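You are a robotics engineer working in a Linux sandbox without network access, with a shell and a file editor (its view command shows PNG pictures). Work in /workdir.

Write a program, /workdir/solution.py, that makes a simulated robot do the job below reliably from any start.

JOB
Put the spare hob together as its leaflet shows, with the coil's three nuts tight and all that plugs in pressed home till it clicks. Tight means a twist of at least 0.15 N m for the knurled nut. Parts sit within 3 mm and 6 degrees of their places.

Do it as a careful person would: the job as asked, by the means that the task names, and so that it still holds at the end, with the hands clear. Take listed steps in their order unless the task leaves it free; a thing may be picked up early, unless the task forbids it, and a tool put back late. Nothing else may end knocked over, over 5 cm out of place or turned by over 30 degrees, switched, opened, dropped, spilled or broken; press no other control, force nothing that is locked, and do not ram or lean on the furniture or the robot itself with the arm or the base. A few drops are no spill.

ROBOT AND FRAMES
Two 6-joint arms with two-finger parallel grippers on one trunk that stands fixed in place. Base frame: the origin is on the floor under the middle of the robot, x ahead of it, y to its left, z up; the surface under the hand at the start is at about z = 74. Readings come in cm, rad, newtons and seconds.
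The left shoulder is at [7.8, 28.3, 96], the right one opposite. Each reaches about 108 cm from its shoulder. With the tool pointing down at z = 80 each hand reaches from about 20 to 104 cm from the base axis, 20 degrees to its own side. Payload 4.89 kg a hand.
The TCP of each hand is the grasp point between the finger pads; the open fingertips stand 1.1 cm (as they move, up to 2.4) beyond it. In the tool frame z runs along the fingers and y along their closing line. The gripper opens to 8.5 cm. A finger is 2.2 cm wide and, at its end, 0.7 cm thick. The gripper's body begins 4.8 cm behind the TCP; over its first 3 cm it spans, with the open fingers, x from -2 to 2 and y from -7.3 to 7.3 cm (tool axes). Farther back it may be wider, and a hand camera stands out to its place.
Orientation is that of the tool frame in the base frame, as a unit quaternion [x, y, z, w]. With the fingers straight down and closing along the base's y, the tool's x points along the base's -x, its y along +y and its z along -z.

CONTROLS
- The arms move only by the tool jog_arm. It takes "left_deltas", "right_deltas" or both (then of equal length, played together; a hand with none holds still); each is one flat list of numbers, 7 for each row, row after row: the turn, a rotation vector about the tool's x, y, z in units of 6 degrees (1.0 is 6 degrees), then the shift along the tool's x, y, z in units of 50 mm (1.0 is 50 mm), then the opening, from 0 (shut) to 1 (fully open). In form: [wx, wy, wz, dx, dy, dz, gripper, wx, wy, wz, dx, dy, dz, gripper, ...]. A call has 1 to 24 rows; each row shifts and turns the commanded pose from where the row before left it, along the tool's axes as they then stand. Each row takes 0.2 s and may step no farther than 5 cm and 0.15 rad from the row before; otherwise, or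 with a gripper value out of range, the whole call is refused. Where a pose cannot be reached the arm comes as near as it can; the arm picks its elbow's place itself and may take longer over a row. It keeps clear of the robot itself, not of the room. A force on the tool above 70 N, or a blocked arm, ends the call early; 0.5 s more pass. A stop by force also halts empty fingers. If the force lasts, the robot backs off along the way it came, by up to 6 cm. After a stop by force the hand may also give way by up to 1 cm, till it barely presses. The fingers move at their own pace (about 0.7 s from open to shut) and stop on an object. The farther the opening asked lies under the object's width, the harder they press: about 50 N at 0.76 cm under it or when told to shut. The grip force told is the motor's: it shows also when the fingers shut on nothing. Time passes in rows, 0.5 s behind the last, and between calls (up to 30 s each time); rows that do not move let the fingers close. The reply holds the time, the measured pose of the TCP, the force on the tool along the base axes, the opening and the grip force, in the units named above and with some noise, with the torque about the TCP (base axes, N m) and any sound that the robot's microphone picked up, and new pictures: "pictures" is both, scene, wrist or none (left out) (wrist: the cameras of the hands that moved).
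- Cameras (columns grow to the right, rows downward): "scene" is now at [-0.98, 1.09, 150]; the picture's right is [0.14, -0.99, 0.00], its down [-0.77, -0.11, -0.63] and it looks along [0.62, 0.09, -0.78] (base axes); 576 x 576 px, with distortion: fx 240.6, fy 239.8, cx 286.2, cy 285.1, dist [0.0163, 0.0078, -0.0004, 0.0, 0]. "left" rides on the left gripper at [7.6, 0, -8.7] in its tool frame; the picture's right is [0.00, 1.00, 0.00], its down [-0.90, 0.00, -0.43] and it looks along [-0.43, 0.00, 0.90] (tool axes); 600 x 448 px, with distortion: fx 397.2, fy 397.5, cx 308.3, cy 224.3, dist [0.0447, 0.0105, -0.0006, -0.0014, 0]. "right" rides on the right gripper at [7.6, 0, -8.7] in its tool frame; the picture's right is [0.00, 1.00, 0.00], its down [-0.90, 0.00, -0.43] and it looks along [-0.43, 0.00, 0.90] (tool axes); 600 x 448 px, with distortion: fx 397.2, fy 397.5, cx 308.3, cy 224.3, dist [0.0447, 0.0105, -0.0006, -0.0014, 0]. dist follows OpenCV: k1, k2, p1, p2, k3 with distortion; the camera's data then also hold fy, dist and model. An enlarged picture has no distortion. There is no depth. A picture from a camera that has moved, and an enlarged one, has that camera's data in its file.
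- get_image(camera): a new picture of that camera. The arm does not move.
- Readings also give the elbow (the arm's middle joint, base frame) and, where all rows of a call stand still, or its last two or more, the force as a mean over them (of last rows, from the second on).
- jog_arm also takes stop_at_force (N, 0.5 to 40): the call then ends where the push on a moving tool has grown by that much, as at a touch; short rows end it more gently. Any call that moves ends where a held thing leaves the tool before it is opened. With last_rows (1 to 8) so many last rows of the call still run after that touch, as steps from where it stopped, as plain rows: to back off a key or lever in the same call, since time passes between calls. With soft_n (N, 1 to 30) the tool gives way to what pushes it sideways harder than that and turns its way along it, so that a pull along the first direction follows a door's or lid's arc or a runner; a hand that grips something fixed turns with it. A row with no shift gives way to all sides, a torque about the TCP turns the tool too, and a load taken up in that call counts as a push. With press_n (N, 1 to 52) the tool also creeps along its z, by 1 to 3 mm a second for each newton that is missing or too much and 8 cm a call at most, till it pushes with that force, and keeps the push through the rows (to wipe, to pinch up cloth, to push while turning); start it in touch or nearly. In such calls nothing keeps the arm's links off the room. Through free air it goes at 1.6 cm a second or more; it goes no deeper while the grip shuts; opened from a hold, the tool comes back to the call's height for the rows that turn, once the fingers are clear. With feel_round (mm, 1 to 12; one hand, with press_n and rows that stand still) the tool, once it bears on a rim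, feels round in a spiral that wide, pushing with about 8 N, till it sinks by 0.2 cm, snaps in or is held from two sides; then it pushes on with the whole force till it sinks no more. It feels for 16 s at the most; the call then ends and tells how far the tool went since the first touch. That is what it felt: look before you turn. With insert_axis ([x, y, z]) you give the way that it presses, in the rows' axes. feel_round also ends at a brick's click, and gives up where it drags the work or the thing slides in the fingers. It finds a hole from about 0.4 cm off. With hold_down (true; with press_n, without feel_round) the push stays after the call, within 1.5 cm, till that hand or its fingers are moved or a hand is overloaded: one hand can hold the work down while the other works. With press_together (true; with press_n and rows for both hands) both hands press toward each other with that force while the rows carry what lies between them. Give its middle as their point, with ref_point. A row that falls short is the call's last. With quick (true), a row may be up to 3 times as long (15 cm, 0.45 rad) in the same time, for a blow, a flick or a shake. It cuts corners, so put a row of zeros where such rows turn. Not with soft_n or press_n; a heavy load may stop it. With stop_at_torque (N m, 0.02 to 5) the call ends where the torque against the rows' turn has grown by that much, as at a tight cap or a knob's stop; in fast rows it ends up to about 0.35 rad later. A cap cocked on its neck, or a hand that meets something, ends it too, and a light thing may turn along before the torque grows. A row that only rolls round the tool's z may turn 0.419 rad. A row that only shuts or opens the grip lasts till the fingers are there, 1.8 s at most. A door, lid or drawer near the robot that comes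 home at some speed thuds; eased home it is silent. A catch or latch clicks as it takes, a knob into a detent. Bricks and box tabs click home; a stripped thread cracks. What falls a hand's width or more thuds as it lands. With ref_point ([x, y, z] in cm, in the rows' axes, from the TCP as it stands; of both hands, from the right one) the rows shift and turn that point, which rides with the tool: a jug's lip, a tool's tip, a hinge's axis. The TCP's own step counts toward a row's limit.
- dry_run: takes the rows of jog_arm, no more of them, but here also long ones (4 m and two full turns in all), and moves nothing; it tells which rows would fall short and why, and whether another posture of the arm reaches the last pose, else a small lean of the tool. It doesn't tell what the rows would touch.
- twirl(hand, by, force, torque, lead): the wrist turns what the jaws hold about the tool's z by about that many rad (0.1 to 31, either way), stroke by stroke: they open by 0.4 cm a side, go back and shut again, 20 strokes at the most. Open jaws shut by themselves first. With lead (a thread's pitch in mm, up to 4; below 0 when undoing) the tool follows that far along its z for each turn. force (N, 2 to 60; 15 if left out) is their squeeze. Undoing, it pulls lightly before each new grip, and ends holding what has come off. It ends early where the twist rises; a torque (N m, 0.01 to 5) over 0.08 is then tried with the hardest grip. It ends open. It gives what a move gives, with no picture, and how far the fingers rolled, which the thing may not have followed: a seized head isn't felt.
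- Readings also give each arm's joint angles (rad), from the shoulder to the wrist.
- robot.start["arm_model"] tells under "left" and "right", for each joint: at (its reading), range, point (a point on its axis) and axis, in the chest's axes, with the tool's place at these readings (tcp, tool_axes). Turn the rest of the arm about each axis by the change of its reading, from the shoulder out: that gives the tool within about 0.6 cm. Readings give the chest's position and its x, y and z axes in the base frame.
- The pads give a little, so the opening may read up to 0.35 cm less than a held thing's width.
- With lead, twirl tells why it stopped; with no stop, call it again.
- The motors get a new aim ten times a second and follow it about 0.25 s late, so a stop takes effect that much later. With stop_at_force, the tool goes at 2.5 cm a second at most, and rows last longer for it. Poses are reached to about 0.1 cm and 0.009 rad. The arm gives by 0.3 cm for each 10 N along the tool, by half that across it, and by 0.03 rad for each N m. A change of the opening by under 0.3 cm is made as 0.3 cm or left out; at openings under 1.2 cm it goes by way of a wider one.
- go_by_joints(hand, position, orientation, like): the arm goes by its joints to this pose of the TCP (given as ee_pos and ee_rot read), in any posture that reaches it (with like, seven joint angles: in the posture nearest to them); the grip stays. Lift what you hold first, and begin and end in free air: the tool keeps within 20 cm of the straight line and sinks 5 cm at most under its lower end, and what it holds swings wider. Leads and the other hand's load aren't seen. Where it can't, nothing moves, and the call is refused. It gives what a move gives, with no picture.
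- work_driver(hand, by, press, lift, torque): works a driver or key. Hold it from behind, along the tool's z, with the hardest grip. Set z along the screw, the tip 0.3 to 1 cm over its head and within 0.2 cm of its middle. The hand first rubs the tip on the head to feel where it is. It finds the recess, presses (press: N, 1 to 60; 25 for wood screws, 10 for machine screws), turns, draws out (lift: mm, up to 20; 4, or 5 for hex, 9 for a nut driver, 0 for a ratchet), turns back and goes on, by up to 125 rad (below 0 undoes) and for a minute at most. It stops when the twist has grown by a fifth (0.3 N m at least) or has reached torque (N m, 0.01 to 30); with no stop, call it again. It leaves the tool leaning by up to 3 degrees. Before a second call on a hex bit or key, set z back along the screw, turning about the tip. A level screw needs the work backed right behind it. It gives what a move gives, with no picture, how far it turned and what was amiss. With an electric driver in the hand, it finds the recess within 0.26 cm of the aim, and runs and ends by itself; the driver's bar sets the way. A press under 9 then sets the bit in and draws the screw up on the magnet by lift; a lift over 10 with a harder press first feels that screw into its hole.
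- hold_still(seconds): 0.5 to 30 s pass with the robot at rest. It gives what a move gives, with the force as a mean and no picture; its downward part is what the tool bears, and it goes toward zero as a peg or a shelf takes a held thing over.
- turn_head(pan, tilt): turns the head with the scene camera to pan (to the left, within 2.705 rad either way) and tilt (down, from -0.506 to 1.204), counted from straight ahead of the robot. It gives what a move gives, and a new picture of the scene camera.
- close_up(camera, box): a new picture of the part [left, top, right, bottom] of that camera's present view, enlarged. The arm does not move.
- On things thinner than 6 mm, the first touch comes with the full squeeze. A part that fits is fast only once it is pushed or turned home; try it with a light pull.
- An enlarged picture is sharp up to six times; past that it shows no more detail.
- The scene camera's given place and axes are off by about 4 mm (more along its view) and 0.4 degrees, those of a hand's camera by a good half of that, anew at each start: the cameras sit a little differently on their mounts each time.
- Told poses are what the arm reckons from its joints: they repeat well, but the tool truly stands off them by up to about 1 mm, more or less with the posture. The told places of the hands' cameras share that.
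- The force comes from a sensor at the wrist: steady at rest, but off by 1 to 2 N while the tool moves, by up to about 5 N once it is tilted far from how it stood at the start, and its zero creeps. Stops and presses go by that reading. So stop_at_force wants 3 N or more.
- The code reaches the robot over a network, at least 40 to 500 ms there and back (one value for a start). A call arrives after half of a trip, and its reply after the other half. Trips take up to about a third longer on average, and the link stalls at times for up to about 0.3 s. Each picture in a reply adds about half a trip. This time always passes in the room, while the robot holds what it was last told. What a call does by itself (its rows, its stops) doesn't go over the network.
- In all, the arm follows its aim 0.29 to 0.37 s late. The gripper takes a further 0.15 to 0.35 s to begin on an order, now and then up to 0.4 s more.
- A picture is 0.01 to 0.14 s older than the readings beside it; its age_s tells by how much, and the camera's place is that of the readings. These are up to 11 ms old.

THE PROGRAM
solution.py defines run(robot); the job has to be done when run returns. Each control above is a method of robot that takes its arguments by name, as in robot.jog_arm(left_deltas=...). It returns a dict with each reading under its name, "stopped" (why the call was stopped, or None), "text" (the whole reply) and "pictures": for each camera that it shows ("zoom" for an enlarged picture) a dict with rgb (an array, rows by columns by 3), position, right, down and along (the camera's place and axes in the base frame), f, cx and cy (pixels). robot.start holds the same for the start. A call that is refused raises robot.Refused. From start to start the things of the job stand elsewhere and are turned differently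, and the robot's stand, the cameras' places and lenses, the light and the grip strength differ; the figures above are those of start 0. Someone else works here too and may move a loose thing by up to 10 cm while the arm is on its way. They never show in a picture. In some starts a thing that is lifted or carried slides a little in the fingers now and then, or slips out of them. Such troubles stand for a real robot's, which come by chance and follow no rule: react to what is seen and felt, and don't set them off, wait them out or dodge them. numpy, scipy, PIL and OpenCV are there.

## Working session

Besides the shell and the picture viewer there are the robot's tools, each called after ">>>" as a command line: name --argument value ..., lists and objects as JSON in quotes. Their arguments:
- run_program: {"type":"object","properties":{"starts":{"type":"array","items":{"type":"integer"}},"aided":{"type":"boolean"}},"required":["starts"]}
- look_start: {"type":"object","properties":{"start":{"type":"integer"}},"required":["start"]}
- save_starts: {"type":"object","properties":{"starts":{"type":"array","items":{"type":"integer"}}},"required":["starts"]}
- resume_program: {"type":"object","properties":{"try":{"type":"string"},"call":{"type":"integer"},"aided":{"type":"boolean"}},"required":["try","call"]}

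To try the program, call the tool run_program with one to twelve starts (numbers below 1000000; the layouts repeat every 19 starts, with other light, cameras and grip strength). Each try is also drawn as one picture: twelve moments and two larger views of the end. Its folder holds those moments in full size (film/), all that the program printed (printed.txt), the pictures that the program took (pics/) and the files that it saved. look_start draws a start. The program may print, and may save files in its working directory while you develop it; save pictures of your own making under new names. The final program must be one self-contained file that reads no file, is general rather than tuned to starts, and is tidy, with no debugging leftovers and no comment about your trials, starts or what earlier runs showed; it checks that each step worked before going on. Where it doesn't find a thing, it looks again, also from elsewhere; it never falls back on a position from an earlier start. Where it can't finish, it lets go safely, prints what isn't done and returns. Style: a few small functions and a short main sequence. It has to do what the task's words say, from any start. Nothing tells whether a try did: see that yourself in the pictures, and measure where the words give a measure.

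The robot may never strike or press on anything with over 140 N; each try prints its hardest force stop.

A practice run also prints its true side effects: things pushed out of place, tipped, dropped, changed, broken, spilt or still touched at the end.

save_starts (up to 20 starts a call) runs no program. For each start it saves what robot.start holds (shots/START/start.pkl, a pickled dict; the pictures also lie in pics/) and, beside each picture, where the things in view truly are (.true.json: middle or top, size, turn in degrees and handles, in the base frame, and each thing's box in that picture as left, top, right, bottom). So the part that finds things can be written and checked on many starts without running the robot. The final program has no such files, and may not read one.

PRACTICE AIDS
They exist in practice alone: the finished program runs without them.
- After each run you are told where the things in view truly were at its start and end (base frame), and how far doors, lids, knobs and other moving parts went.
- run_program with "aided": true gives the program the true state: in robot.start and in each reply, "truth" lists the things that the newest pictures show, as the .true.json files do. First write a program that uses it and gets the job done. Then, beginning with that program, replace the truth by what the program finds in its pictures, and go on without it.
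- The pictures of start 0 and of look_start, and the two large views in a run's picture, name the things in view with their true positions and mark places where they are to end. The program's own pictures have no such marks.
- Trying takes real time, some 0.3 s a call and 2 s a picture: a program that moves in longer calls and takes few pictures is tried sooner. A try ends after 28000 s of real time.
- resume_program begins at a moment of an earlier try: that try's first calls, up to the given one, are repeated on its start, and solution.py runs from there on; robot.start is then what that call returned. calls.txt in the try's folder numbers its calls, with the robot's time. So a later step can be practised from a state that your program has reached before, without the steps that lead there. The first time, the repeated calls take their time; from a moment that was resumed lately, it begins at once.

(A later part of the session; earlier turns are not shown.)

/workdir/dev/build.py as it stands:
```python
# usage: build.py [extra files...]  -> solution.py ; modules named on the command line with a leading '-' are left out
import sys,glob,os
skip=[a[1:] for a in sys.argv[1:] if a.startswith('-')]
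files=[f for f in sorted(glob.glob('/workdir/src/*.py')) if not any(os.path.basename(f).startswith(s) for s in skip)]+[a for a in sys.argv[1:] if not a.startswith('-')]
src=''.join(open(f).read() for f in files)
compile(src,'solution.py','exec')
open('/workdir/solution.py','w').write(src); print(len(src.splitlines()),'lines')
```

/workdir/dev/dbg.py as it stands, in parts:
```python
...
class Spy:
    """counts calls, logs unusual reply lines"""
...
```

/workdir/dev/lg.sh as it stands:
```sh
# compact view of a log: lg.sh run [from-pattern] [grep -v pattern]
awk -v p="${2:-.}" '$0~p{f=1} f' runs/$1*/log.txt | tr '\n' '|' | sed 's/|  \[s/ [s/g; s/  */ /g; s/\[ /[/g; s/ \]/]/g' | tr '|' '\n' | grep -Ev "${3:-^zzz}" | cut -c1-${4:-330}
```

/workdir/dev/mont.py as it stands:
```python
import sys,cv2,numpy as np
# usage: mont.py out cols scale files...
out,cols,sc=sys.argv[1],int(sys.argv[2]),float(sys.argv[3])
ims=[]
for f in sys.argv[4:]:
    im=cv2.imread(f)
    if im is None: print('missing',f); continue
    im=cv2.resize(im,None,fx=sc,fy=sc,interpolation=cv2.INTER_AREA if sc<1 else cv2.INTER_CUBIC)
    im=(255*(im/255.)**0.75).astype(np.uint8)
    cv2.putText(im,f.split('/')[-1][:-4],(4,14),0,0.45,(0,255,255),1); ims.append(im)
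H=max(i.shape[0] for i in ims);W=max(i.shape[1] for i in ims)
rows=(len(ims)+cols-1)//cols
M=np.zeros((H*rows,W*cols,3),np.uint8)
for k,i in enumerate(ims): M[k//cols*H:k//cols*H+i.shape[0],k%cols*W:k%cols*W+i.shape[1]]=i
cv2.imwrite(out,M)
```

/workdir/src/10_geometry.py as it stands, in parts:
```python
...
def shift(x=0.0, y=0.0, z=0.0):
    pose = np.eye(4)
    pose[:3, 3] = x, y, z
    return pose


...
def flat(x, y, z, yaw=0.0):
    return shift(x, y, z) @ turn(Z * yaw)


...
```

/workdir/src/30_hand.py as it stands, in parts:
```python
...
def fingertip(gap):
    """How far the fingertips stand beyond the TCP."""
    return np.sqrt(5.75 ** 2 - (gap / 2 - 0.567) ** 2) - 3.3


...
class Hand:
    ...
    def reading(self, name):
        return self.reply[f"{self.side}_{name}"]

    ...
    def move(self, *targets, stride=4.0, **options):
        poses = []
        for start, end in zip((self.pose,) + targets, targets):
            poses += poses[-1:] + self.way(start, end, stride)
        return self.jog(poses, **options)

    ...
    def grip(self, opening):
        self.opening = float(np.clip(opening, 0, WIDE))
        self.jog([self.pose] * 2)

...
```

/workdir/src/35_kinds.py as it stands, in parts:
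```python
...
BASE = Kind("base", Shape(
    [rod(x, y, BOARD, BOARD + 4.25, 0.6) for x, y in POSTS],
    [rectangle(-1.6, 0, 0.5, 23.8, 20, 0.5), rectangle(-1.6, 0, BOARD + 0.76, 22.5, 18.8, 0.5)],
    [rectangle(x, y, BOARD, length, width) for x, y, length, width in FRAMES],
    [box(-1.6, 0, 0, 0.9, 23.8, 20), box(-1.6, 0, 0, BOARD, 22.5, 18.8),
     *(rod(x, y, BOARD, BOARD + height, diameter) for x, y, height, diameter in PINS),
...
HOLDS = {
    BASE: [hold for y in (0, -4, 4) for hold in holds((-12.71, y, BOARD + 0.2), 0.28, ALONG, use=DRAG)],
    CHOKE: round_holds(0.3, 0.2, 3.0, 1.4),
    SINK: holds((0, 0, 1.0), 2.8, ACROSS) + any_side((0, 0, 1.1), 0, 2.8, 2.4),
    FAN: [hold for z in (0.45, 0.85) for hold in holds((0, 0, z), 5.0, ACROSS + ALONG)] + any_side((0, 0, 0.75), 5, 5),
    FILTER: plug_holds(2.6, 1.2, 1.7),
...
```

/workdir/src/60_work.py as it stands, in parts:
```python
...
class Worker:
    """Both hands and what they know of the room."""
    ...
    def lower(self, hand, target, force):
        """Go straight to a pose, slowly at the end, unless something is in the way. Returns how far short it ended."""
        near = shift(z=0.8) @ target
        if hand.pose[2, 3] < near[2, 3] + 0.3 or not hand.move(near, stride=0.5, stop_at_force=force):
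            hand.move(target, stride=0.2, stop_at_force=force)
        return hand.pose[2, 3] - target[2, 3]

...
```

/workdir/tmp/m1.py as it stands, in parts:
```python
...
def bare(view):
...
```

>>> run_program --starts '[19,37]' --aided true

```text
start 19: the program ran to its end; ended at 396 s after 266 calls; force stops 0; side effects: none; picture: runs/019_start19/film.png
truly, at the start (base frame, cm): fan middle [67.8, -12.7, 74.7], turned 96.0 degrees; heat sink middle [92.6, -28.7, 75.2], turned -175.0 degrees; copper choke middle [47.6, 14.1, 74.7], turned -77.0 degrees; copper coil middle [82.4, -9.9, 74.9], turned -99.0 degrees; white spacer middle [50.2, -20.1, 75.4], turned -115.0 degrees; white spacer middle [84.5, -32.2, 75.4], turned -63.0 degrees; white spacer middle [82.5, -25.7, 75.4], turned 78.0 degrees; glass-topped cover middle [75.9, 46.7, 77.7], turned 87.0 degrees; black capacitor middle [87.8, 19.0, 74.8], turned 105.0 degrees; black capacitor middle [69.9, -23.6, 74.8], turned 40.0 degrees; blue relay middle [48.4, -26.1, 74.9], turned -9.0 degrees; yellow filter middle [49.8, -30.4, 74.6], turned 62.0 degrees; fuse middle [60.8, 47.8, 75.2], turned -90.0 degrees; control board middle [45.6, 25.2, 75.2], turned 45.0 degrees; knurled nut middle [59.7, -5.0, 74.7], turned -84.0 degrees; knurled nut middle [45.5, -8.3, 74.7], turned -143.0 degrees
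truly, at the end (base frame, cm): fan middle [67.8, -12.7, 74.7], turned 96.0 degrees; heat sink middle [92.6, -28.7, 75.2], turned -175.0 degrees; copper choke middle [47.6, 14.1, 74.7], turned -77.0 degrees; copper coil middle [82.4, -9.9, 74.9], turned -99.0 degrees; white spacer middle [50.2, -20.1, 75.4], turned -115.0 degrees; white spacer middle [84.5, -32.2, 75.4], turned -63.0 degrees; white spacer middle [82.5, -25.7, 75.4], turned 78.0 degrees; glass-topped cover middle [72.0, 13.5, 78.6], turned -90.0 degrees; black capacitor middle [69.9, -23.6, 74.8], turned 40.0 degrees; blue relay middle [48.4, -26.1, 74.9], turned -9.0 degrees; yellow filter middle [49.8, -30.4, 74.6], turned 62.0 degrees; fuse middle [60.8, 47.8, 75.2], turned -90.0 degrees; control board middle [63.4, 13.3, 78.6], turned -90.0 degrees; knurled nut middle [59.7, -5.0, 74.7], turned -84.0 degrees; knurled nut middle [45.5, -8.3, 74.7], turned -143.0 degrees; knurled nut middle [54.1, 7.9, 74.7], turned 11.0 degrees
ALL DONE

start 37: the program ran to its end; ended at 204 s after 198 calls; force stops 0; side effects: none; picture: runs/019_start37/film.png
truly, at the start (base frame, cm): fan middle [81.5, -16.1, 74.7], turned -9.0 degrees; heat sink middle [71.4, -4.3, 75.2], turned 50.0 degrees; copper choke middle [74.4, -25.3, 74.7], turned 132.0 degrees; copper coil middle [94.9, -13.3, 74.9], turned -102.0 degrees; white spacer middle [61.6, -10.2, 75.4], turned 146.0 degrees; white spacer middle [63.4, -25.3, 75.4], turned -125.0 degrees; white spacer middle [93.5, -28.0, 75.4], turned -9.0 degrees; glass-topped cover middle [94.3, 39.3, 77.7], turned -5.0 degrees; black capacitor middle [81.9, -28.3, 74.8], turned 165.0 degrees; black capacitor middle [59.7, -4.4, 74.8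], turned -76.0 degrees; blue relay middle [66.4, 19.5, 74.9], turned 163.0 degrees; yellow filter middle [75.7, -19.9, 74.6], turned -89.0 degrees; control board middle [67.5, 40.9, 75.2], turned 86.0 degrees; knurled nut middle [65.5, 6.2, 74.7], turned -110.0 degrees; knurled nut middle [64.4, 13.0, 74.7], turned -32.0 degrees; knurled nut middle [58.4, -19.3, 74.7], turned 107.0 degrees
truly, at the end (base frame, cm): fan middle [81.5, -16.1, 74.7], turned -9.0 degrees; heat sink middle [71.4, -4.3, 75.2], turned 50.0 degrees; copper choke middle [74.4, -25.3, 74.7], turned 132.0 degrees; copper coil middle [94.9, -13.3, 74.9], turned -102.0 degrees; white spacer middle [61.6, -10.2, 75.4], turned 146.0 degrees; white spacer middle [63.4, -25.3, 75.4], turned -125.0 degrees; white spacer middle [93.5, -28.0, 75.4], turned -9.0 degrees; glass-topped cover middle [94.3, 39.3, 77.7], turned -5.0 degrees; black capacitor middle [81.9, -28.3, 74.8], turned 165.0 degrees; black capacitor middle [59.7, -4.4, 74.8], turned -76.0 degrees; blue relay middle [66.4, 19.5, 74.9], turned 163.0 degrees; yellow filter middle [75.7, -19.9, 74.6], turned -89.0 degrees; control board middle [67.5, 40.9, 75.2], turned 86.0 degrees; knurled nut middle [65.5, 6.2, 74.7], turned -110.0 degrees; knurled nut middle [64.4, 13.0, 74.7], turned -32.0 degrees; knurled nut middle [58.4, -19.3, 74.7], turned 107.0 degrees
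something slipped out of the left hand
ALL DONE
```

```bash
cd /workdir; X="^real|^holes|^grip |^room|^calib"; echo "## 19"; bash dev/lg.sh 019_start19 "state 17" "$X" 150 | tail -28; echo "## 37"; bash dev/lg.sh 019_start37 . "$X" 170 | tail -22
```

```text
## 19
== state 17 at call 217
MOVE left cover 2 0.60 [75.82 46.91 80.65] [71.89 13.39]
sight cover 0.86 [0.17 -0.16] -0.34 [s007]
gripped 0.83 [0.1 0.01] 0.11 [s008]
held 0.82 0.23 [0.19 0.02 0.04] [-0.47 0.01 -0.09] [s009]
base 0.94 [-0.04 -0.03 0.03] [0.21 -0.04 0.07] [s010]
aim [0.02 -0.04] [0.18 -0.08 0.13]
lowered 0.34 [-0.3, -1.0, -4.6] True
depth [0.02 -0.08 0.02] [0.26, -0.07, -0.1]
seated False 0.02
base 0.80 [0.02 0.16 -0.02] [0.2 -0.32 0.32] [s011]
review 0.73 [-0.05 -0.04] -0.18 [s012]
== state 18 at call 243
MOVE left knob 2 0.60 [61.11 -13.51 74.9] [63.32 9.45]
sight knob 0.88 [-0.1 -0.08] -2.20 [s013]
gripped 0.85 [-0.11 0.04] 0.00 [s014]
held 0.79 0.06 [-0. 0. -0.02] [-0. -0.98 -0.] [s015]
base 0.90 [0.2 -0.08 -0.14] [0. -0.64 0.22] [s016]
aim [0.02 0.] [0.22 -0.11 0.02]
lowered 0.07 [3.4, 1.0, 1.6] False
pushed 12 83.77 False
pushed 24 83.76 False
 #263 jog_arm heard: snap
pushed 38 83.30 True
depth [0.11 -0.02 -0.44] [-0.1, -0.15, -0.03]
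seated True -0.44
== state 19 at call 265
## 37
MOVE left base 0 0.60 [86.85 13.3 76.92] [80.96 13.3]
sight base 0.82 [0.26 -0.07] -0.04 [s001]
 #155 jog_arm stopped in row 7 (left hand): the held thing left the tool; the commanded pose is now the measured one
TROUBLE something slipped out of the left hand [72.52 13.26 77.67]
MOVE left base 0 0.60 [85.46 13.38 76.92] [80.94 13.23]
sight base 0.80 [0.22 -0.03] 0.09 [s002]
== state 7 at call 168
MOVE left base 0 0.60 [82.53 13.35 76.92] [85.6 14.]
sight base 0.75 [0.63 0.02] -0.08 [s003]
== state 17 at call 177
MOVE left base 0 0.60 [83.94 13.79 76.92] [85.6 14.]
sight base 0.77 [0.38 -0.07] -0.22 [s004]
== state 18 at call 188
MOVE left base 0 0.60 [84.15 13.66 76.92] [85.6 14.]
sight base 0.81 [0.35 0.04] -0.12 [s005]
== state 19 at call 197
```

```bash
cd /workdir && sed -n '150,168p' runs/019_start37/calls.txt | cut -c1-210; grep -E "^grip|MOVE" runs/019_start37/log.txt | head -4; grep -A4 "MOVE left base" runs/018_start2*/log.txt | grep -E "MOVE|grip " | cut -c1-120; python3 dev/mont.py tmp/a.png 3 0.7 runs/019_start37/s001_sight.jpg runs/019_start37/s003_sight.jpg runs/019_start19/s016_base.jpg
```

```text
150 132.4 s jog_arm
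151 133.2 s jog_arm
152 134.9 s jog_arm
153 136.3 s jog_arm
154 138.2 s jog_arm
155 140.0 s jog_arm
156 141.5 s jog_arm
157 142.7 s jog_arm
158 146.0 s jog_arm
159 146.1 s close_up
160 152.0 s jog_arm
161 152.0 s close_up
162 153.6 s jog_arm
163 155.2 s jog_arm
164 156.9 s jog_arm
165 158.5 s jog_arm
166 160.9 s jog_arm
167 162.4 s jog_arm
168 163.6 s jog_arm
MOVE left base 0 0.60 [86.85 13.3  76.92] [80.96 13.3 ]
grip 0.02 0.20 0.28 50.30
MOVE left base 0 0.60 [85.46 13.38 76.92] [80.94 13.23]
grip -0.02 0.28 0.28 51.40
runs/018_start20/log.txt:MOVE left base 0 0.60 [87.01 13.34 76.92] [80.98 13.34]
runs/018_start20/log.txt-grip -0.01 0.29 0.28 43.50
runs/018_start28/log.txt:MOVE left base 0 0.60 [81.99 13.33 76.92] [80.98 13.33]
runs/018_start28/log.txt-grip -0.05 0.28 0.28 41.50
```

View /workdir/tmp/a.png

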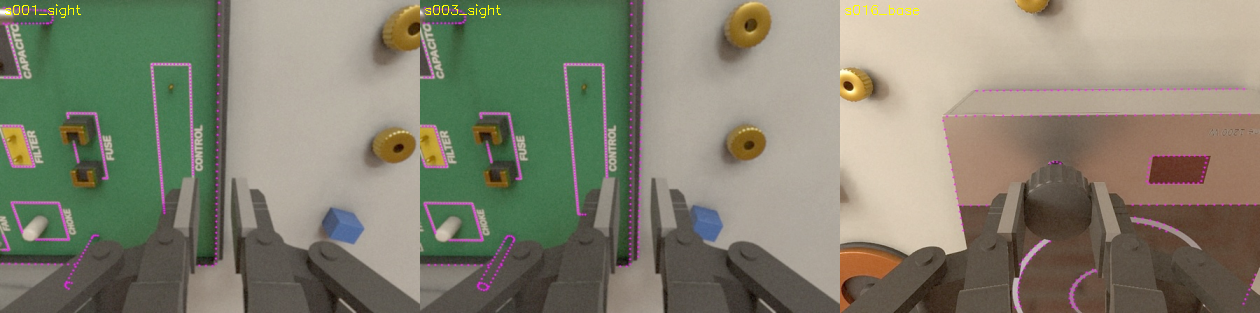

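```bash
cd /workdir && cat > /tmp/e2.py <<'EOF'

def run(robot):
    w = Worker(Spy(robot)); h = w.hands[0]
    w.room.bare[:] = True
    x = 88.65
    for name, opening, lift in (('grip', 0, 0), ('lifted', 0, .3), ('hook', 1.0, .1)):
        h.opening = 1.5
        t = flat(x, 13.25, 74) @ HOLDS[BASE][0][0] @ shift(z=-fingertip(.28))
        h.move(shift(z=4) @ t); w.lower(h, t, 6); h.grip(opening)
        out = [(round(h.gap, 2), h.reading('force'))]
        h.move(shift(z=lift) @ h.pose, stride=.2)
        for k in range(3):
            s = h.move(shift(-.8) @ h.pose, stride=.4, stop_at_force=25)
            out.append((bool(s), (h.pose - t)[:3, 3].round(2).tolist(), h.reading('force')))
        print(name, *out)
        x += (h.pose - t)[0, 3] + (.36 if opening else 0)
        h.move(shift(z=-lift) @ h.pose, stride=.2); h.grip(1.5); h.move(shift(z=4) @ h.pose)
EOF
python3 dev/build.py dev/dbg.py /tmp/e2.py
```

```text
1673 lines
```

>>> run_program --starts '[37]' --aided true

```text
start 37: the program ran to its end; ended at 43 s after 33 calls; force stops 0; side effects: none; picture: runs/020_start37/film.png
truly, at the start (base frame, cm): fan middle [81.5, -16.1, 74.7], turned -9.0 degrees; heat sink middle [71.4, -4.3, 75.2], turned 50.0 degrees; copper choke middle [74.4, -25.3, 74.7], turned 132.0 degrees; copper coil middle [94.9, -13.3, 74.9], turned -102.0 degrees; white spacer middle [61.6, -10.2, 75.4], turned 146.0 degrees; white spacer middle [63.4, -25.3, 75.4], turned -125.0 degrees; white spacer middle [93.5, -28.0, 75.4], turned -9.0 degrees; glass-topped cover middle [94.3, 39.3, 77.7], turned -5.0 degrees; black capacitor middle [81.9, -28.3, 74.8], turned 165.0 degrees; black capacitor middle [59.7, -4.4, 74.8], turned -76.0 degrees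; blue relay middle [66.4, 19.5, 74.9], turned 163.0 degrees; yellow filter middle [75.7, -19.9, 74.6], turned -89.0 degrees; control board middle [67.5, 40.9, 75.2], turned 86.0 degrees; knurled nut middle [65.5, 6.2, 74.7], turned -110.0 degrees; knurled nut middle [64.4, 13.0, 74.7], turned -32.0 degrees; knurled nut middle [58.4, -19.3, 74.7], turned 107.0 degrees
truly, at the end (base frame, cm): fan middle [81.5, -16.1, 74.7], turned -9.0 degrees; heat sink middle [71.4, -4.3, 75.2], turned 50.0 degrees; copper choke middle [74.4, -25.3, 74.7], turned 132.0 degrees; copper coil middle [94.9, -13.3, 74.9], turned -102.0 degrees; white spacer middle [61.6, -10.2, 75.4], turned 146.0 degrees; white spacer middle [63.4, -25.3, 75.4], turned -125.0 degrees; white spacer middle [93.5, -28.0, 75.4], turned -9.0 degrees; glass-topped cover middle [94.3, 39.3, 77.7], turned -5.0 degrees; black capacitor middle [81.9, -28.3, 74.8], turned 165.0 degrees; black capacitor middle [59.7, -4.4, 74.8], turned -76.0 degrees; blue relay middle [66.4, 19.5, 74.9], turned 163.0 degrees; yellow filter middle [75.7, -19.9, 74.6], turned -89.0 degrees; control board middle [67.5, 40.9, 75.2], turned 86.0 degrees; knurled nut middle [65.5, 6.2, 74.7], turned -110.0 degrees; knurled nut middle [64.4, 13.0, 74.7], turned -32.0 degrees; knurled nut middle [58.4, -19.3, 74.7], turned 107.0 degrees
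grip (0.2, [-5.2, -0.2, 2.8]) (False, [-0.57, -0.06, 0.14], [4.7, 0.1, 0.6]) (False, [-1.32, 0.01, 0.2], [6.7, 0.2, 2.2]) (True, [-2.18, -0.05, 0.52], [-1.9, -0.1, 2.8])
lifted (0.24, [-1.4, -0.2, 0.5]) (False, [-0.77, 0.0, 0.19], [2.5, 0.0, -4.1]) (False, [-1.58, 0.0, 0.2], [2.0, -0.1, -4.0]) (False, [-2.35, 0.0, 0.22], [1.7, -0.5, -3.9])
hook (1.0, [-0.6, -0.1, 0.7]) (False, [-0.69, -0.03, 0.17], [4.4, 0.1, -0.9]) (False, [-1.41, 0.0, 0.22], [5.3, 0.6, 0.8]) (False, [-2.23, 0.01, 0.16], [5.3, 0.2, 0.6])
```

```bash
cd /workdir && wc -l src/*.py && cat src/60_work.py
```

```text
  203 src/10_geometry.py
  171 src/20_vision.py
  164 src/30_hand.py
  189 src/35_kinds.py
  276 src/40_room.py
  158 src/50_plan.py
  446 src/60_work.py
 1607 total


# ---------------------------------------------------------------- moving things

LIFTS = sorted(itertools.product((0, 2, 4, 7, 10, 14, 20), repeat=2), key=lambda pair: sum(pair) + max(pair))
LOOKOUTS = {-1: [(45, -35, 0, 0), (60, -35, 0, 12), (72, -35, 0, 25), (72, -8, 0, 25), (60, -8, 0, 12), (45, -8, 0, 0)],
            1: [(45, 20, 0, 0), (60, 20, 0, 12), (72, 20, 0, 25), (50, 24, 90, 35)]}
SLIDES = np.array([0, 0.3, 0.6, 0.9])


def in_hand(kind):
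    """The slack of a held thing's pose, in the tool's axes."""
    return np.array([0.15, 0.05, 0.3, 1.5, 4, 1] if kind in LARGE else [0.15, 0, 0.3, 0, 4, 0])


def log(*words):
    pass


def shot(name, view, *things):
    pass


class Worker:
    """Both hands and what they know of the room."""

    def __init__(self, robot):
        self.hands = [Hand(robot, "left", 1), Hand(robot, "right", -1)]
        self.room = Room()
        self.base = self.load = self.first_seen = None

    # ------------------------------------------------------------ getting about

    def free_ways(self, hand, target, margin):
        """The corners of ways on which a hand, and what it holds, keep a margin from everything."""
        points = hand_points(round(hand.opening, 1), 0, margin)
        if self.load:
            points = np.vstack([points, apply(inv(self.load.grip), self.load.thing.kind.shape.skin)])
        heights = cv2.dilate(np.float32(self.room.heights([self.load.thing] if self.load else [])), disc(3 * margin)) + 0.7
        for via, (first, last) in itertools.product(([], [flat(58, 10 * hand.sign, 95) @ DOWN]), LIFTS):
            corners = [shift(z=first) @ hand.pose, *via, shift(z=last) @ target]
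            if all(clear(heights, hand, pose, points, 0) for start, end in zip(corners, corners[1:])
                   for pose in hand.way(start, end, 1.0)):
                yield corners[first == 0:] + [target] * (last > 0)

    def travel(self, hand, target):
        """Take a hand to a pose, over whatever is in the way."""
        corners = next((way for margin in (0.9, 0.1) for way in self.free_ways(hand, target, margin)), None)
        if corners is None:
            raise Trouble(f"there is no free way for the {hand.side} hand")
        stopped = hand.move(*corners, stride=2.5 if self.load else 4.0)
        if stopped or norm(hand.pose[:3, 3] - target[:3, 3]) > 1:
            raise Trouble(f"the {hand.side} hand was held up on its way ({stopped})")

    def park(self, hand):
        if hand.pose[2, 3] < 96:
            self.travel(hand, PARKS[hand.sign])
        elif norm(hand.pose[:3, 3] - PARKS[hand.sign][:3, 3]) > 2:
            hand.move(PARKS[hand.sign])

    def use(self, hand):
        """Get the other hand out of the way."""
        self.park(self.hands[hand is self.hands[0]])

    def lower(self, hand, target, force):
        """Go straight to a pose, slowly at the end, unless something is in the way. Returns how far short it ended."""
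        near = shift(z=0.8) @ target
        if hand.pose[2, 3] < near[2, 3] + 0.3 or not hand.move(near, stride=0.5, stop_at_force=force):
            hand.move(target, stride=0.2, stop_at_force=force)
        return hand.pose[2, 3] - target[2, 3]

    # ------------------------------------------------------------ looking

    def survey(self, offset=0, wanted=None):
        """Look over the table from above, all of it or until a wanted kind has turned up."""
        for hand in self.hands[::-1]:
            self.use(hand)
            self.park(hand)
            hand.opening = WIDE
            along_wall = [(55, None, -90, 0), (78, None, -90, 0)] * (hand.sign > 0)
            for x, y, yaw, slant in LOOKOUTS[hand.sign] + along_wall:
                hand.move(eyeing([x - abs(offset), y + offset if y else self.room.wall - 12, 112], 0, yaw, slant))
                self.room.inspect(hand)
                if wanted and not self.room.lacks(wanted):
                    return

    def go_round(self, point, kind):
        """Bring a camera to three sides of a point in turn. Gives the hand that carries it each time."""
        heights, points = self.room.heights(), hand_points(WIDE, 0.2, 1.5)
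        for side in (0, 100, -100):
            poses = [(hand, eyeing([*point[:2], self.room.level + 1], 26 + 0.7 * kind.shape.radius, yaw, slant))
                     for yaw in (side, side / 2 + 15) for slant in (20, 10, 35, 45) for hand in self.hands]
            hand, pose = next((entry for entry in poses if clear(heights, *entry, points)), (None, None))
            if hand:
                self.use(hand)
                hand.opening = WIDE
                self.travel(hand, pose)
                yield hand

    def look_round(self, kind, point):
        """Look for a thing that has been moved on the table. Returns whether it has turned up."""
        for hand in self.go_round(point, kind):
            self.room.inspect(hand)
            if not self.room.lacks(kind):
                return True
        return False

    def hunt(self, kind, carried):
        """Look for a dropped thing, first where it fell and then all round there."""
        for yaw, distance in [(0, 0), *itertools.product(range(0, 360, 45), [19])]:
            pose = shift(*turn(Z * yaw)[:3, 0] * distance) @ carried
            point = apply(pose, kind.shape.middle)
            views = [hand.look() for hand in self.go_round(point, kind)] if self.room.near_table(point) or not distance else []
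            if len(views) > 1:
                log("HUNT", kind.name, point)
                thing = self.room.spot(views, kind, pose)
                for view in views:
                    shot("hunt", view, thing, Thing(kind, pose))
                if thing.score > 0.55:
                    thing.score = 0.9
                    return self.room.things.append(thing)

    def find(self, kind):
        """The loose thing of a kind that is known best."""
        kind = CRADLE if kind is FUSE and not self.room.counts[FUSE] else kind
        for offset, least in ((6, 0.68), (-6, 0.68), (None, 0.62)):
            found = [thing for thing in self.room.things if thing.kind is kind and thing.seat is None and thing.score > least]
            if found:
                return max(found, key=lambda thing: thing.score)
            if offset:
                self.survey(offset, kind)
        raise Trouble(f"the {kind.name} is nowhere to be seen")

    def strays(self):
        """The loose things that lie on the base."""
        return [thing for thing in self.room.things
                if thing.seat is None and thing is not self.base and self.base.covers(thing.middle)]

    def close_look(self, hand, thing, margin=0.0):
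        """An enlarged picture of a thing, with its neighbours noted as what may hide it."""
        points = np.vstack(thing.hulls())
        view = hand.look(np.vstack([points + margin * corner for corner in CUBE]))
        view.screens += self.room.screens(thing.middle, [thing])
        return view

    def sight(self, hand, thing):
        """Look again at a thing under the hand. Returns whether it lies as it was thought to."""
        view, kind = self.close_look(hand, thing, 0.5), thing.kind
        turned = [nudged(thing.pose, np.r_[np.zeros(5), yaw]) for yaw in range(-12, 13, 4)]
        coarse, _ = search([view], kind.shape, turned, 1.2)[0]
        pose, score = max((fit([view], kind.shape, start) for start in (thing.pose, coarse)), key=score_of)
        log("sight", kind.name, score, (pose - thing.pose)[:2, 3], wrapped(yaw_of(pose) - yaw_of(thing.pose)))
        shot("sight", view, Thing(kind, pose))
        if score < 0.55:
            raise Trouble(f"the {kind.name} is not where it was")
        flipped = kind in HOLES and wrong_way_up(view, kind, pose)
        thing.score = max(thing.score, score)
        thing.pose = pose @ shift(*2 * kind.shape.middle) @ turn(X * 180) if flipped else pose
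        return not flipped

    def sight_grip(self, move):
        """Note how a thing sits between the fingers while it still rests where it was, and how that looks."""
        hand, thing = move.hand, move.thing
        view = self.close_look(hand, thing, 0.5)
        pose, score = fit([view], thing.kind.shape, thing.pose, ON_TABLE * [1, 1, 0, 0, 0, thing.kind in LARGE])
        log("gripped", score, (pose - thing.pose)[:2, 3], wrapped(yaw_of(pose) - yaw_of(thing.pose)))
        shot("gripped", view, Thing(thing.kind, pose))
        thing.pose = pose if score > 0.5 else thing.pose
        self.load = move._replace(grip=inv(thing.pose) @ hand.pose)
        self.first_seen, _ = fit([view.within(hand.pose)], thing.kind.shape, inv(self.load.grip), in_hand(thing.kind))

    def sight_load(self):
        """See whether the held thing has slid or sagged between the fingers, and allow for it."""
        hand, kind, before = self.load.hand, self.load.thing.kind, self.first_seen
        points = apply(hand.pose @ before, kind.shape.skin)
        view = hand.look(np.vstack([points + 0.5 * corner - 0.5 * Z for corner in CUBE])).within(hand.pose)
        fits = [fit([view], kind.shape, shift(*-slide * hand.pose[2, :3]) @ before, in_hand(kind)) for slide in SLIDES]
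        seen, score = fits[np.argmax(np.array([score for _, score in fits]) - 0.1 * SLIDES)]
        change = norm(apply(seen, kind.shape.skin) - apply(before, kind.shape.skin), axis=1).max()
        log("held", score, change, (seen - before)[:3, 3], turn_of(seen @ inv(before)))
        shot("held", view, Thing(kind, seen))
        if score < 0.45:
            raise Trouble(f"the {kind.name} has twisted in the fingers")
        if change > 0.24:
            self.load, self.first_seen = self.load._replace(grip=self.load.grip @ before @ inv(seen)), seen

    def sight_base(self, hand, seat):
        """Find the base, with all that is on it, so that a seat on it is placed as this hand sees it from here."""
        view, base = hand.look(), self.base
        seated = [thing for thing in self.room.things if thing.seat is not None]
        hob = Kind("hob", Group([(UPRIGHT, BASE.shape)] + [(thing.seat, thing.kind.shape) for thing in seated]), None, period=360)
        if self.load:
            view.screens += [(hand.pose @ inv(self.load.grip), self.load.thing.kind.shape.solids)]
        slack = np.array([1, 1, 0.15, 0.4, 0.4, 5])
        pose, score = fit([view], hob.shape, base.pose, slack)
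        if score < 0.55:
            moved, _ = locate(view, hob, [shift(z=self.room.level)], base.middle, 12)
            pose, score = max((pose, score), fit([view], hob.shape, moved, slack), key=score_of)
        log("base", score, (pose - base.pose)[:3, 3], turn_of(pose @ inv(base.pose)))
        shot("base", view, Thing(hob, pose))
        if score < 0.45:
            raise Trouble("the base is not where it was")
        spot = view.ground(view.project(apply(pose, seat[:3, 3])), self.room.level + seat[2, 3])
        base.pose = flat(*spot, yaw_of(pose)) @ shift(*-seat[:3, 3])
        for thing in seated:
            thing.pose = base.pose @ thing.seat

    def in_place(self, hand, thing):
        """Whether a part that has just been let go is seen in its seat."""
        hand.grip(WIDE)
        self.sight_base(hand, thing.seat)
        view = self.close_look(hand, thing)
        pose, score = fit([view], thing.kind.shape, thing.pose)
        log("review", score, (pose - thing.pose)[:2, 3], wrapped(yaw_of(pose) - yaw_of(thing.pose)))
        shot("review", view, Thing(thing.kind, pose))
        return score > 0.55 and norm((pose - thing.pose)[:2, 3]) < 0.3

    # ------------------------------------------------------------ handling

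    def check_grip(self, move):
        if not -0.4 < move.hand.gap - move.width < 0.3:
            raise Slip(f"the hand does not hold the {move.thing.kind.name}")

    def take(self, move):
        hand, thing = move.hand, move.thing
        hand.settle(shift(z=3) @ thing.pose @ move.grip)
        short = self.lower(hand, thing.pose @ move.grip, 6)
        if short > 0.25:
            raise Trouble(f"the fingers met something at the {thing.kind.name}")
        if move.play:
            hand.grip(move.width - (0.25 if thing.kind in (CRADLE, FUSE) else 0.8))
            log("grip", short, hand.gap, move.width, hand.reading("gripper_force"))
            self.check_grip(move)

    def let_go(self, move):
        move.hand.grip(move.width + 2 * move.play)
        move.hand.move(shift(z=4) @ move.hand.pose, stride=1.5)
        self.load = None

    def drag(self, move):
        hand, thing = move.hand, move.thing
        hand.jog([pose @ move.grip for pose in dragged_through(thing.pose, move.target)], stop_at_force=25)
        reached = hand.pose @ inv(move.grip)
        thing.pose = flat(*reached[:2, 3], self.room.level, yaw_of(reached))
        self.let_go(move)

    def carry(self, target):
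        """Bring the load to just over a pose. Returns how high over it the load is clear of everything."""
        hand, thing = self.load.hand, self.load.thing
        under = apply(target, thing.kind.shape.skin)
        rise = (cv2.dilate(np.float32(self.room.heights([thing])), disc(2))[cells_of(under)] - under[:, 2]).max()
        self.travel(hand, shift(z=rise + 1.2) @ target @ self.load.grip)
        self.check_grip(self.load)
        return rise

    def put_down(self, target):
        self.carry(target)
        move = self.load
        log("put", self.lower(move.hand, shift(z=-0.4) @ target @ move.grip, 4), move.hand.reading("force"))
        move.thing.pose = target
        self.let_go(move)

    def put_back(self):
        """Put the load where it came from, or on a free spot if that was on the base."""
        hand, thing, grip, width = self.load[:4]
        planner = Planner(self.room, self.hands, thing)
        spots = [pose for angle in (0, 90, -90) if thing in self.strays() for pose in planner.spots(thing.kind.resting(angle))
                 if (pose @ grip)[2, 2] < -0.47 and planner.fits(hand, pose @ grip, width, LEEWAYS[-1])]
        self.put_down([*spots, thing.pose][0])

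    def push(self, hand, force):
        """Push straight down with a force, and ease off again. A hard push starts from the arm's own springing."""
        start = hand.pose
        if force > 40:
            hand.move(shift(z=-0.6) @ start, stride=0.2)
        if not hand.move(shift(z=-0.8 - 0.06 * force) @ hand.pose, stride=0.2, stop_at_force=min(force, 38)):
            hand.move(shift(z=0.8 + 0.06 * force + 0.6 * (force > 40)) @ hand.pose, stride=0.5)

    def press_home(self, hand):
        """Push harder and harder until something clicks. Returns whether it did."""
        for force in (12, 24, 38, 50):
            if not hand.clicked:
                self.push(hand, force)
                log("pushed", force, hand.pose[2, 3], hand.clicked)
        return hand.clicked

    def feel(self, hand, kind):
        """Feel round for the way in. The fuse is rubbed to and fro along its clips."""
        start = hand.pose
        if kind is FUSE:
            along = (start @ inv(self.load.grip))[:3, 0]
            hand.move(*(shift(*way * along - 0.8 * Z) @ start for way in (0, 0.45, -0.45, 0)), start, stride=0.2)
        else:
            hand.jog([start] * 2, press_n=8, feel_round=3, insert_axis=(-start[2, :3]).tolist())

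    def thread(self, hand, kind, tool):
        """Lower the load onto its pegs or pins, feeling round for them if need be. Returns whether they went in."""
        for feeling in (False, True):
            if feeling:
                self.feel(hand, kind)
                log("felt", (hand.pose - tool)[:3, 3])
                tool = shift(*(hand.pose - tool)[:2, 3]) @ tool
            short = self.lower(hand, tool, 5)
            log("lowered", short, hand.reading("force"), bool(hand.reply["stopped"]))
            if kind in CLICKING and short < 1:
                self.press_home(hand)
            else:
                self.push(hand, 5 if kind is NUT else 9)
            log("depth", (hand.pose - tool)[:3, 3], hand.reading("torque"))
            if hand.clicked or hand.pose[2, 3] < tool[2, 3] + 0.28 and (feeling or kind not in CLICKING):
                return True
        return False

    def press_on(self, thing):
        """Press a part home with the shut fingertips."""
        hand = self.hands[0]
        tool = min((thing.pose @ tips @ shift(z=-fingertip(0)) for tips, _, _ in holds(CLICKING[thing.kind], 0, ACROSS)),
                   key=lambda pose: abs(wrapped(yaw_of(pose) + 30)))
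        self.use(hand)
        hand.grip(0)
        self.travel(hand, shift(z=4) @ tool)
        self.sight_base(hand, thing.seat)
        tool = shift(*(apply(thing.pose, CLICKING[thing.kind]) - tool[:3, 3])[:2]) @ tool
        hand.settle(shift(z=1.5) @ tool)
        log("tips", self.lower(hand, tool, 5))
        hand.clicked = False
        clicked = self.press_home(hand)
        hand.move(shift(z=5) @ tool, stride=1.5)
        return clicked

    def tighten(self, hand, tool):
        """Run a nut down its post. Returns whether it is tight."""
        for height in (0.3, 0.1, 0.1, 0.1, 0.1, 0.1):
            stopped = hand.order("twirl", hand=hand.side, by=16, lead=1.0, torque=0.25)
            log("twirl", hand.pose[2, 3] - tool[2, 3], hand.reading("force"), hand.gap)
            if stopped:
                return "twist" in stopped
            hand.opening = hand.gap
            hand.move(shift(z=tool[2, 3] + height - hand.pose[2, 3]) @ hand.pose, stride=0.2, stop_at_force=5)
        return False

    def set_on(self, seat):
        """Bring the load over its seat and lower it onto what is to hold it. Returns the tool pose in which it is home."""
        hand, kind = self.load.hand, self.load.thing.kind
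        lookout = shift(-13 * (kind is COVER)) @ seat
        hand.clicked = False
        for _ in range(4):
            rise = self.carry(self.base.pose @ lookout)
            self.sight_load()
            self.sight_base(hand, seat)
            tool = self.base.pose @ seat @ self.load.grip
            if norm((hand.pose - self.base.pose @ lookout @ self.load.grip)[:2, 3]) < 1.5:
                if kind is COVER:
                    hand.move(shift(z=rise + 1.2) @ tool, stride=2.0)
                    self.lower(hand, shift(z=2.4) @ tool, 5)
                hand.settle(shift(z=2.3 if kind is COVER else rise + 0.5) @ tool)
                log("aim", (hand.pose - tool)[:2, 3], turn_of(hand.pose @ inv(tool)))
                if self.thread(hand, kind, shift(z=0.6 * (kind is NUT)) @ tool):
                    return tool
                hand.move(shift(z=rise + 1.2) @ tool, stride=1.0)
        raise Trouble(f"the {kind.name} does not go on")

    def seat(self, target):
        """Put the load on the base, make it fast and check that it is."""
        move, seat = self.load, inv(self.base.pose) @ target
        hand, thing, tool = move.hand, move.thing, self.set_on(seat)
        fast = self.tighten(hand, tool) if thing.kind is NUT else hand.clicked
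        log("seated", fast, hand.pose[2, 3] - tool[2, 3])
        thing.seat, thing.pose = seat, self.base.pose @ seat
        self.let_go(move)
        if not fast and (thing.kind is NUT or not self.in_place(hand, thing)
                         or thing.kind in CLICKING and not self.press_on(thing)):
            raise Trouble(f"the {thing.kind.name} does not sit right")

    def perform(self, move):
        """Make one move. Returns whether it was made: it is not when a closer look calls for another plan."""
        hand, thing = move.hand, move.thing
        log("MOVE", hand.side, thing.kind.name, move.use, move.play, thing.middle, move.target[:2, 3])
        self.use(hand)
        hand.opening = min(move.width + 2 * move.play, WIDE)
        self.travel(hand, hover(thing.pose @ move.grip))
        if not self.sight(hand, thing):
            return False
        self.take(move)
        if move.use == DRAG:
            self.drag(move)
            return True
        if thing.kind is CRADLE:
            self.room.things.append(Thing(CRADLE, thing.pose))
            thing.kind, self.room.counts[FUSE] = FUSE, 1
        self.sight_grip(move)
        hand.move(shift(z=1.5) @ hand.pose, stride=0.5)
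        (self.seat if move.use == SEAT else self.put_down)(move.target)
        return True

    def recover(self, move, trouble):
        """Put back what is still held, or else look for the thing anew."""
        hand, thing = move.hand, move.thing
        self.room.shunned.append(thing.pose @ move.grip)
        if self.load and not isinstance(trouble, Slip):
            with contextlib.suppress(Slip):
                return self.put_back()
        astray = self.load or thing.seat is not None or thing in self.strays()
        pose = hand.pose @ inv(self.load.grip) if self.load else thing.pose
        self.let_go(move)
        self.room.things.remove(thing)
        if astray or not self.look_round(thing.kind, thing.middle):
            self.hunt(thing.kind, pose)

    def bring(self, kind, goals, seating):
        """Move a thing of a kind to one of the poses that goals gives. What has fallen on the base comes first."""
        self.room.shunned = []
        for _ in range(12):
            thing = next(iter(self.strays()), None) or self.find(kind)
            if thing.kind not in (kind, CRADLE):
                move = plan(self.room, self.hands, thing, Planner(self.room, self.hands, thing).spots(UPRIGHT), False)
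            elif seating and kind not in (*CLICKING, NUT) and any(map(thing.sits_in, goals())):
                thing.seat = inv(self.base.pose) @ next(filter(thing.sits_in, goals()))
                return
            else:
                move = plan(self.room, self.hands, thing, goals(), seating)
            try:
                if self.perform(move) and (move.use == SEAT or move.thing.kind is BASE):
                    return
            except Trouble as trouble:
                print(trouble)
                log("TROUBLE", trouble, move.hand.pose[:3, 3])
                self.recover(move, trouble)
        raise Trouble(f"the {kind.name} would not go to its place")

    def prepare(self):
        """Find the things, and pull the base within reach."""
        for hand in self.hands:
            log("calibrated", hand.calibrate())
        self.survey()
        log("room", [(t.kind.name, *t.middle[:2].round().tolist(), round(float(t.score), 2)) for t in self.room.things])
        self.base = self.find(BASE)
        if beyond_reach(self.base.pose) > 0:
            self.bring(BASE, lambda: [shift(-beyond_reach(self.base.pose) - 0.3) @ self.base.pose], False)

    def retire(self):
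        """Put down what is held and take both hands away."""
        if self.load:
            self.put_back()
        for hand in sorted(self.hands, key=lambda hand: hand.pose[2, 3]):
            self.park(hand)
```

```bash
cd /workdir && cat dev/e1.py dev/mk.sh dev/build.py dev/dbg.py dev/ed.py dev/st.py dev/lg.sh
```

```text
FROM = None
ONLY = range(19)
DROPS = 0
def run(robot):
    t0 = _time.time()
    if FROM: w = restore(robot, f'/workdir/runs/{FROM[0]}/state_{FROM[1]}.pkl')
    else: w = Worker(Spy(robot))
    rng = np.random.default_rng(int(robot.start['left_joint angles'][1] * 1e4 + robot.start['pictures']['left']['f'] * 100) if not FROM else 1)
    due = [False]; real = w.set_on
    def set_on(seat):
        if due[0]:
            due[0] = False; hand = w.load.hand; big = w.load.thing.kind in LARGE
            spot = w.base.pose @ seat; spot[:2, 3] = spot[:2, 3] + rng.uniform(-3, 3, 2) if big else apply(w.base.pose, [rng.uniform(-13, 6), rng.uniform(-9, 10), 0])[:2]
            spot[2, 3] = 75.1
            w.carry(spot); hand.move(shift(z=max(0, 80 - w.load.thing.kind.bottom(hand.pose @ inv(w.load.grip)))) @ hand.pose)
            hand.grip(hand.gap + 1.5); raise Slip('test drop')
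        return real(seat)
    w.set_on = set_on
    i = -1
    try:
        if not FROM: w.prepare()
        for i, step in enumerate(STEPS):
            if FROM and i < FROM[1] or i not in ONLY: continue
            dump(w, i); log('real', round(_time.time() - t0), 'cpu', round(_time.process_time()))
            due[0] = rng.random() < DROPS
            try: w.bring(step[0], lambda: seats(w.base.pose, step), True)
            except Trouble as e:
                if not DROPS: raise
                print('SKIP', i, e); log('SKIP', i, e); w.retire()
                for t in w.strays(): t.seat = inv(w.base.pose) @ t.pose
        dump(w, 19); print('ALL DONE')
    except Trouble as e: print('GAVE UP', i, e); log('GAVE UP', i, e)
    except robot.Refused as e: print('REFUSED', i, e); log('REFUSED', i, e)
    w.retire()
# mk.sh 'ONLY = ...' 'DROPS = ..' : dev build with settings appended
cd /workdir; printf '%s\n' "$@" > tmp/set.py; python3 dev/build.py dev/dbg.py dev/e1.py tmp/set.py
# usage: build.py [extra files...]  -> solution.py ; modules named on the command line with a leading '-' are left out
import sys,glob,os
skip=[a[1:] for a in sys.argv[1:] if a.startswith('-')]
files=[f for f in sorted(glob.glob('/workdir/src/*.py')) if not any(os.path.basename(f).startswith(s) for s in skip)]+[a for a in sys.argv[1:] if not a.startswith('-')]
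src=''.join(open(f).read() for f in files)
compile(src,'solution.py','exec')
open('/workdir/solution.py','w').write(src); print(len(src.splitlines()),'lines')

# ---- debugging helpers
import pickle, os, time as _time
np.set_printoptions(precision=2, suppress=True, linewidth=170)
_n = [0]
def log(*words):
    with open('log.txt', 'a') as f: print(*[f'{w:.2f}' if isinstance(w, (float, np.floating)) else w for w in words], file=f)
def shot(name, view, *things):
    _n[0] += 1
    im = (255 * (np.clip(view.rgb[:, :, ::-1], 0, 255) / 255.) ** .75).astype(np.uint8).copy()
    for t in things:
        for u in view.outline(t.kind.shape, t.pose)[1]: cv2.circle(im, tuple((u * 16).astype(int)), 13, (255, 0, 255), -1, cv2.LINE_AA, 4)
    cv2.imwrite(f's{_n[0]:03}_{name}.jpg', im)
    pickle.dump(dict(pose=view.pose, f=view.f, centre=view.centre, png=cv2.imencode('.png', view.rgb.astype(np.uint8))[1], screens=view.screens, things=[(t.kind.name, t.pose) for t in things]), open(f's{_n[0]:03}_{name}.pkl', 'wb'))
    log(f'  [s{_n[0]:03}]')
KN = {k.name: k for k in SMALL + LARGE + [FUSE]}
def loadroom(s):
    th, bare, known, wall, front = pickle.load(open(f'/workdir/tmp/room{s}.pkl', 'rb'))
    room = Room(); room.bare, room.known, room.wall, room.front = bare, known, wall, front
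    room.things = [Thing(CRADLE, p @ shift(z=.88), sc) if n == 'cradle' else Thing(KN[n], p, sc) for n, p, sc in th]
    return room

class Spy:
    """counts calls, logs unusual reply lines"""
    def __init__(s, robot, n=0): s.r, s.n, s.start, s.Refused = robot, n, robot.start, robot.Refused
    def __getattr__(s, name):
        def call(**kw):
            rep = getattr(s.r, name)(**kw); s.n += 1
            if name != 'close_up':
                odd = [l for l in rep['text'].split('\n') if l and not l.startswith(('time', 'left_', 'right_', 'chest', 'head pan', 'left joints', 'right joints')) and 'by as much as was asked' not in l]
                if odd: log(f'   #{s.n}', name, ' / '.join(odd)[:330])
            return rep
        return call
def dump(w, tag):
    r = w.room
    d = dict(n=w.hands[0].robot.n, room={k: v for k, v in r.__dict__.items() if k not in ('things', 'counts')}, counts={k.name: v for k, v in r.counts.items()},
             things=[{**t.__dict__, 'kind': t.kind.name} for t in r.things],
             hands=[{k: v for k, v in h.__dict__.items() if k != 'robot'} for h in w.hands])
    for h in d['hands']: h['reply'] = {k: v for k, v in h['reply'].items() if k != 'pictures'}
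    import gzip; pickle.dump(d, gzip.open(f'state_{tag}.pkl', 'wb', 1)); log(f'== state {tag} at call {d["n"]}')
def restore(robot, path):
    import gzip; d = pickle.load(gzip.open(path, 'rb'))
    spy = Spy(robot, d['n']); spy.start = dict(robot.start, pictures={h['side']: h['lens'] for h in d['hands']})
    w = Worker(spy); w.room.__dict__.update(d['room']); w.room.counts = {KN[k]: v for k, v in d['counts'].items()}
    for t in d['things']:
        th = Thing(None, None); th.__dict__.update(t); th.kind = KN[t['kind']]; w.room.things.append(th)
    for h, e in zip(w.hands, d['hands']): h.__dict__.update(e)
    w.base = next(t for t in w.room.things if t.kind is BASE)
    return w
def sub(f,a,b,n=1):
    f='/workdir/'+f; s=open(f).read(); assert s.count(a)==n,(f,a,s.count(a)); open(f,'w').write(s.replace(a,b))
def between(f,a,b,new):
    """replace from the start of a up to (not including) b"""
    f='/workdir/'+f; s=open(f).read(); i=s.index(a); j=s.index(b,i) if b else len(s); open(f,'w').write(s[:i]+new+s[j:])
# offline: loadstate(run, step) -> Worker with a dummy robot
exec(open('/workdir/dev/t_plan.py').read().split("if __name__")[0])
_src=open('/workdir/dev/dbg.py').read()
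exec(_src[_src.index('class Spy'):])
class _R:
    start={}; Refused=Exception
def loadstate(run,step): return restore(_R(),glob.glob(f'/workdir/runs/{run}*/state_{step}.pkl')[0])
def told(m): return f"{m.hand.side[0].upper()}{['D','>','='][m.use]}{m.thing.kind.name[:5]} play{m.play} ({m.target[0,3]:.0f},{m.target[1,3]:.0f},up{m.target[2,2]:.0f}) tilt {tilt_of(m.thing.pose@m.grip):.0f}/{tilt_of(m.target@m.grip):.0f}"
# compact view of a log: lg.sh run [from-pattern] [grep -v pattern]
awk -v p="${2:-.}" '$0~p{f=1} f' runs/$1*/log.txt | tr '\n' '|' | sed 's/|  \[s/ [s/g; s/  */ /g; s/\[ /[/g; s/ \]/]/g' | tr '|' '\n' | grep -Ev "${3:-^zzz}" | cut -c1-${4:-330}
```

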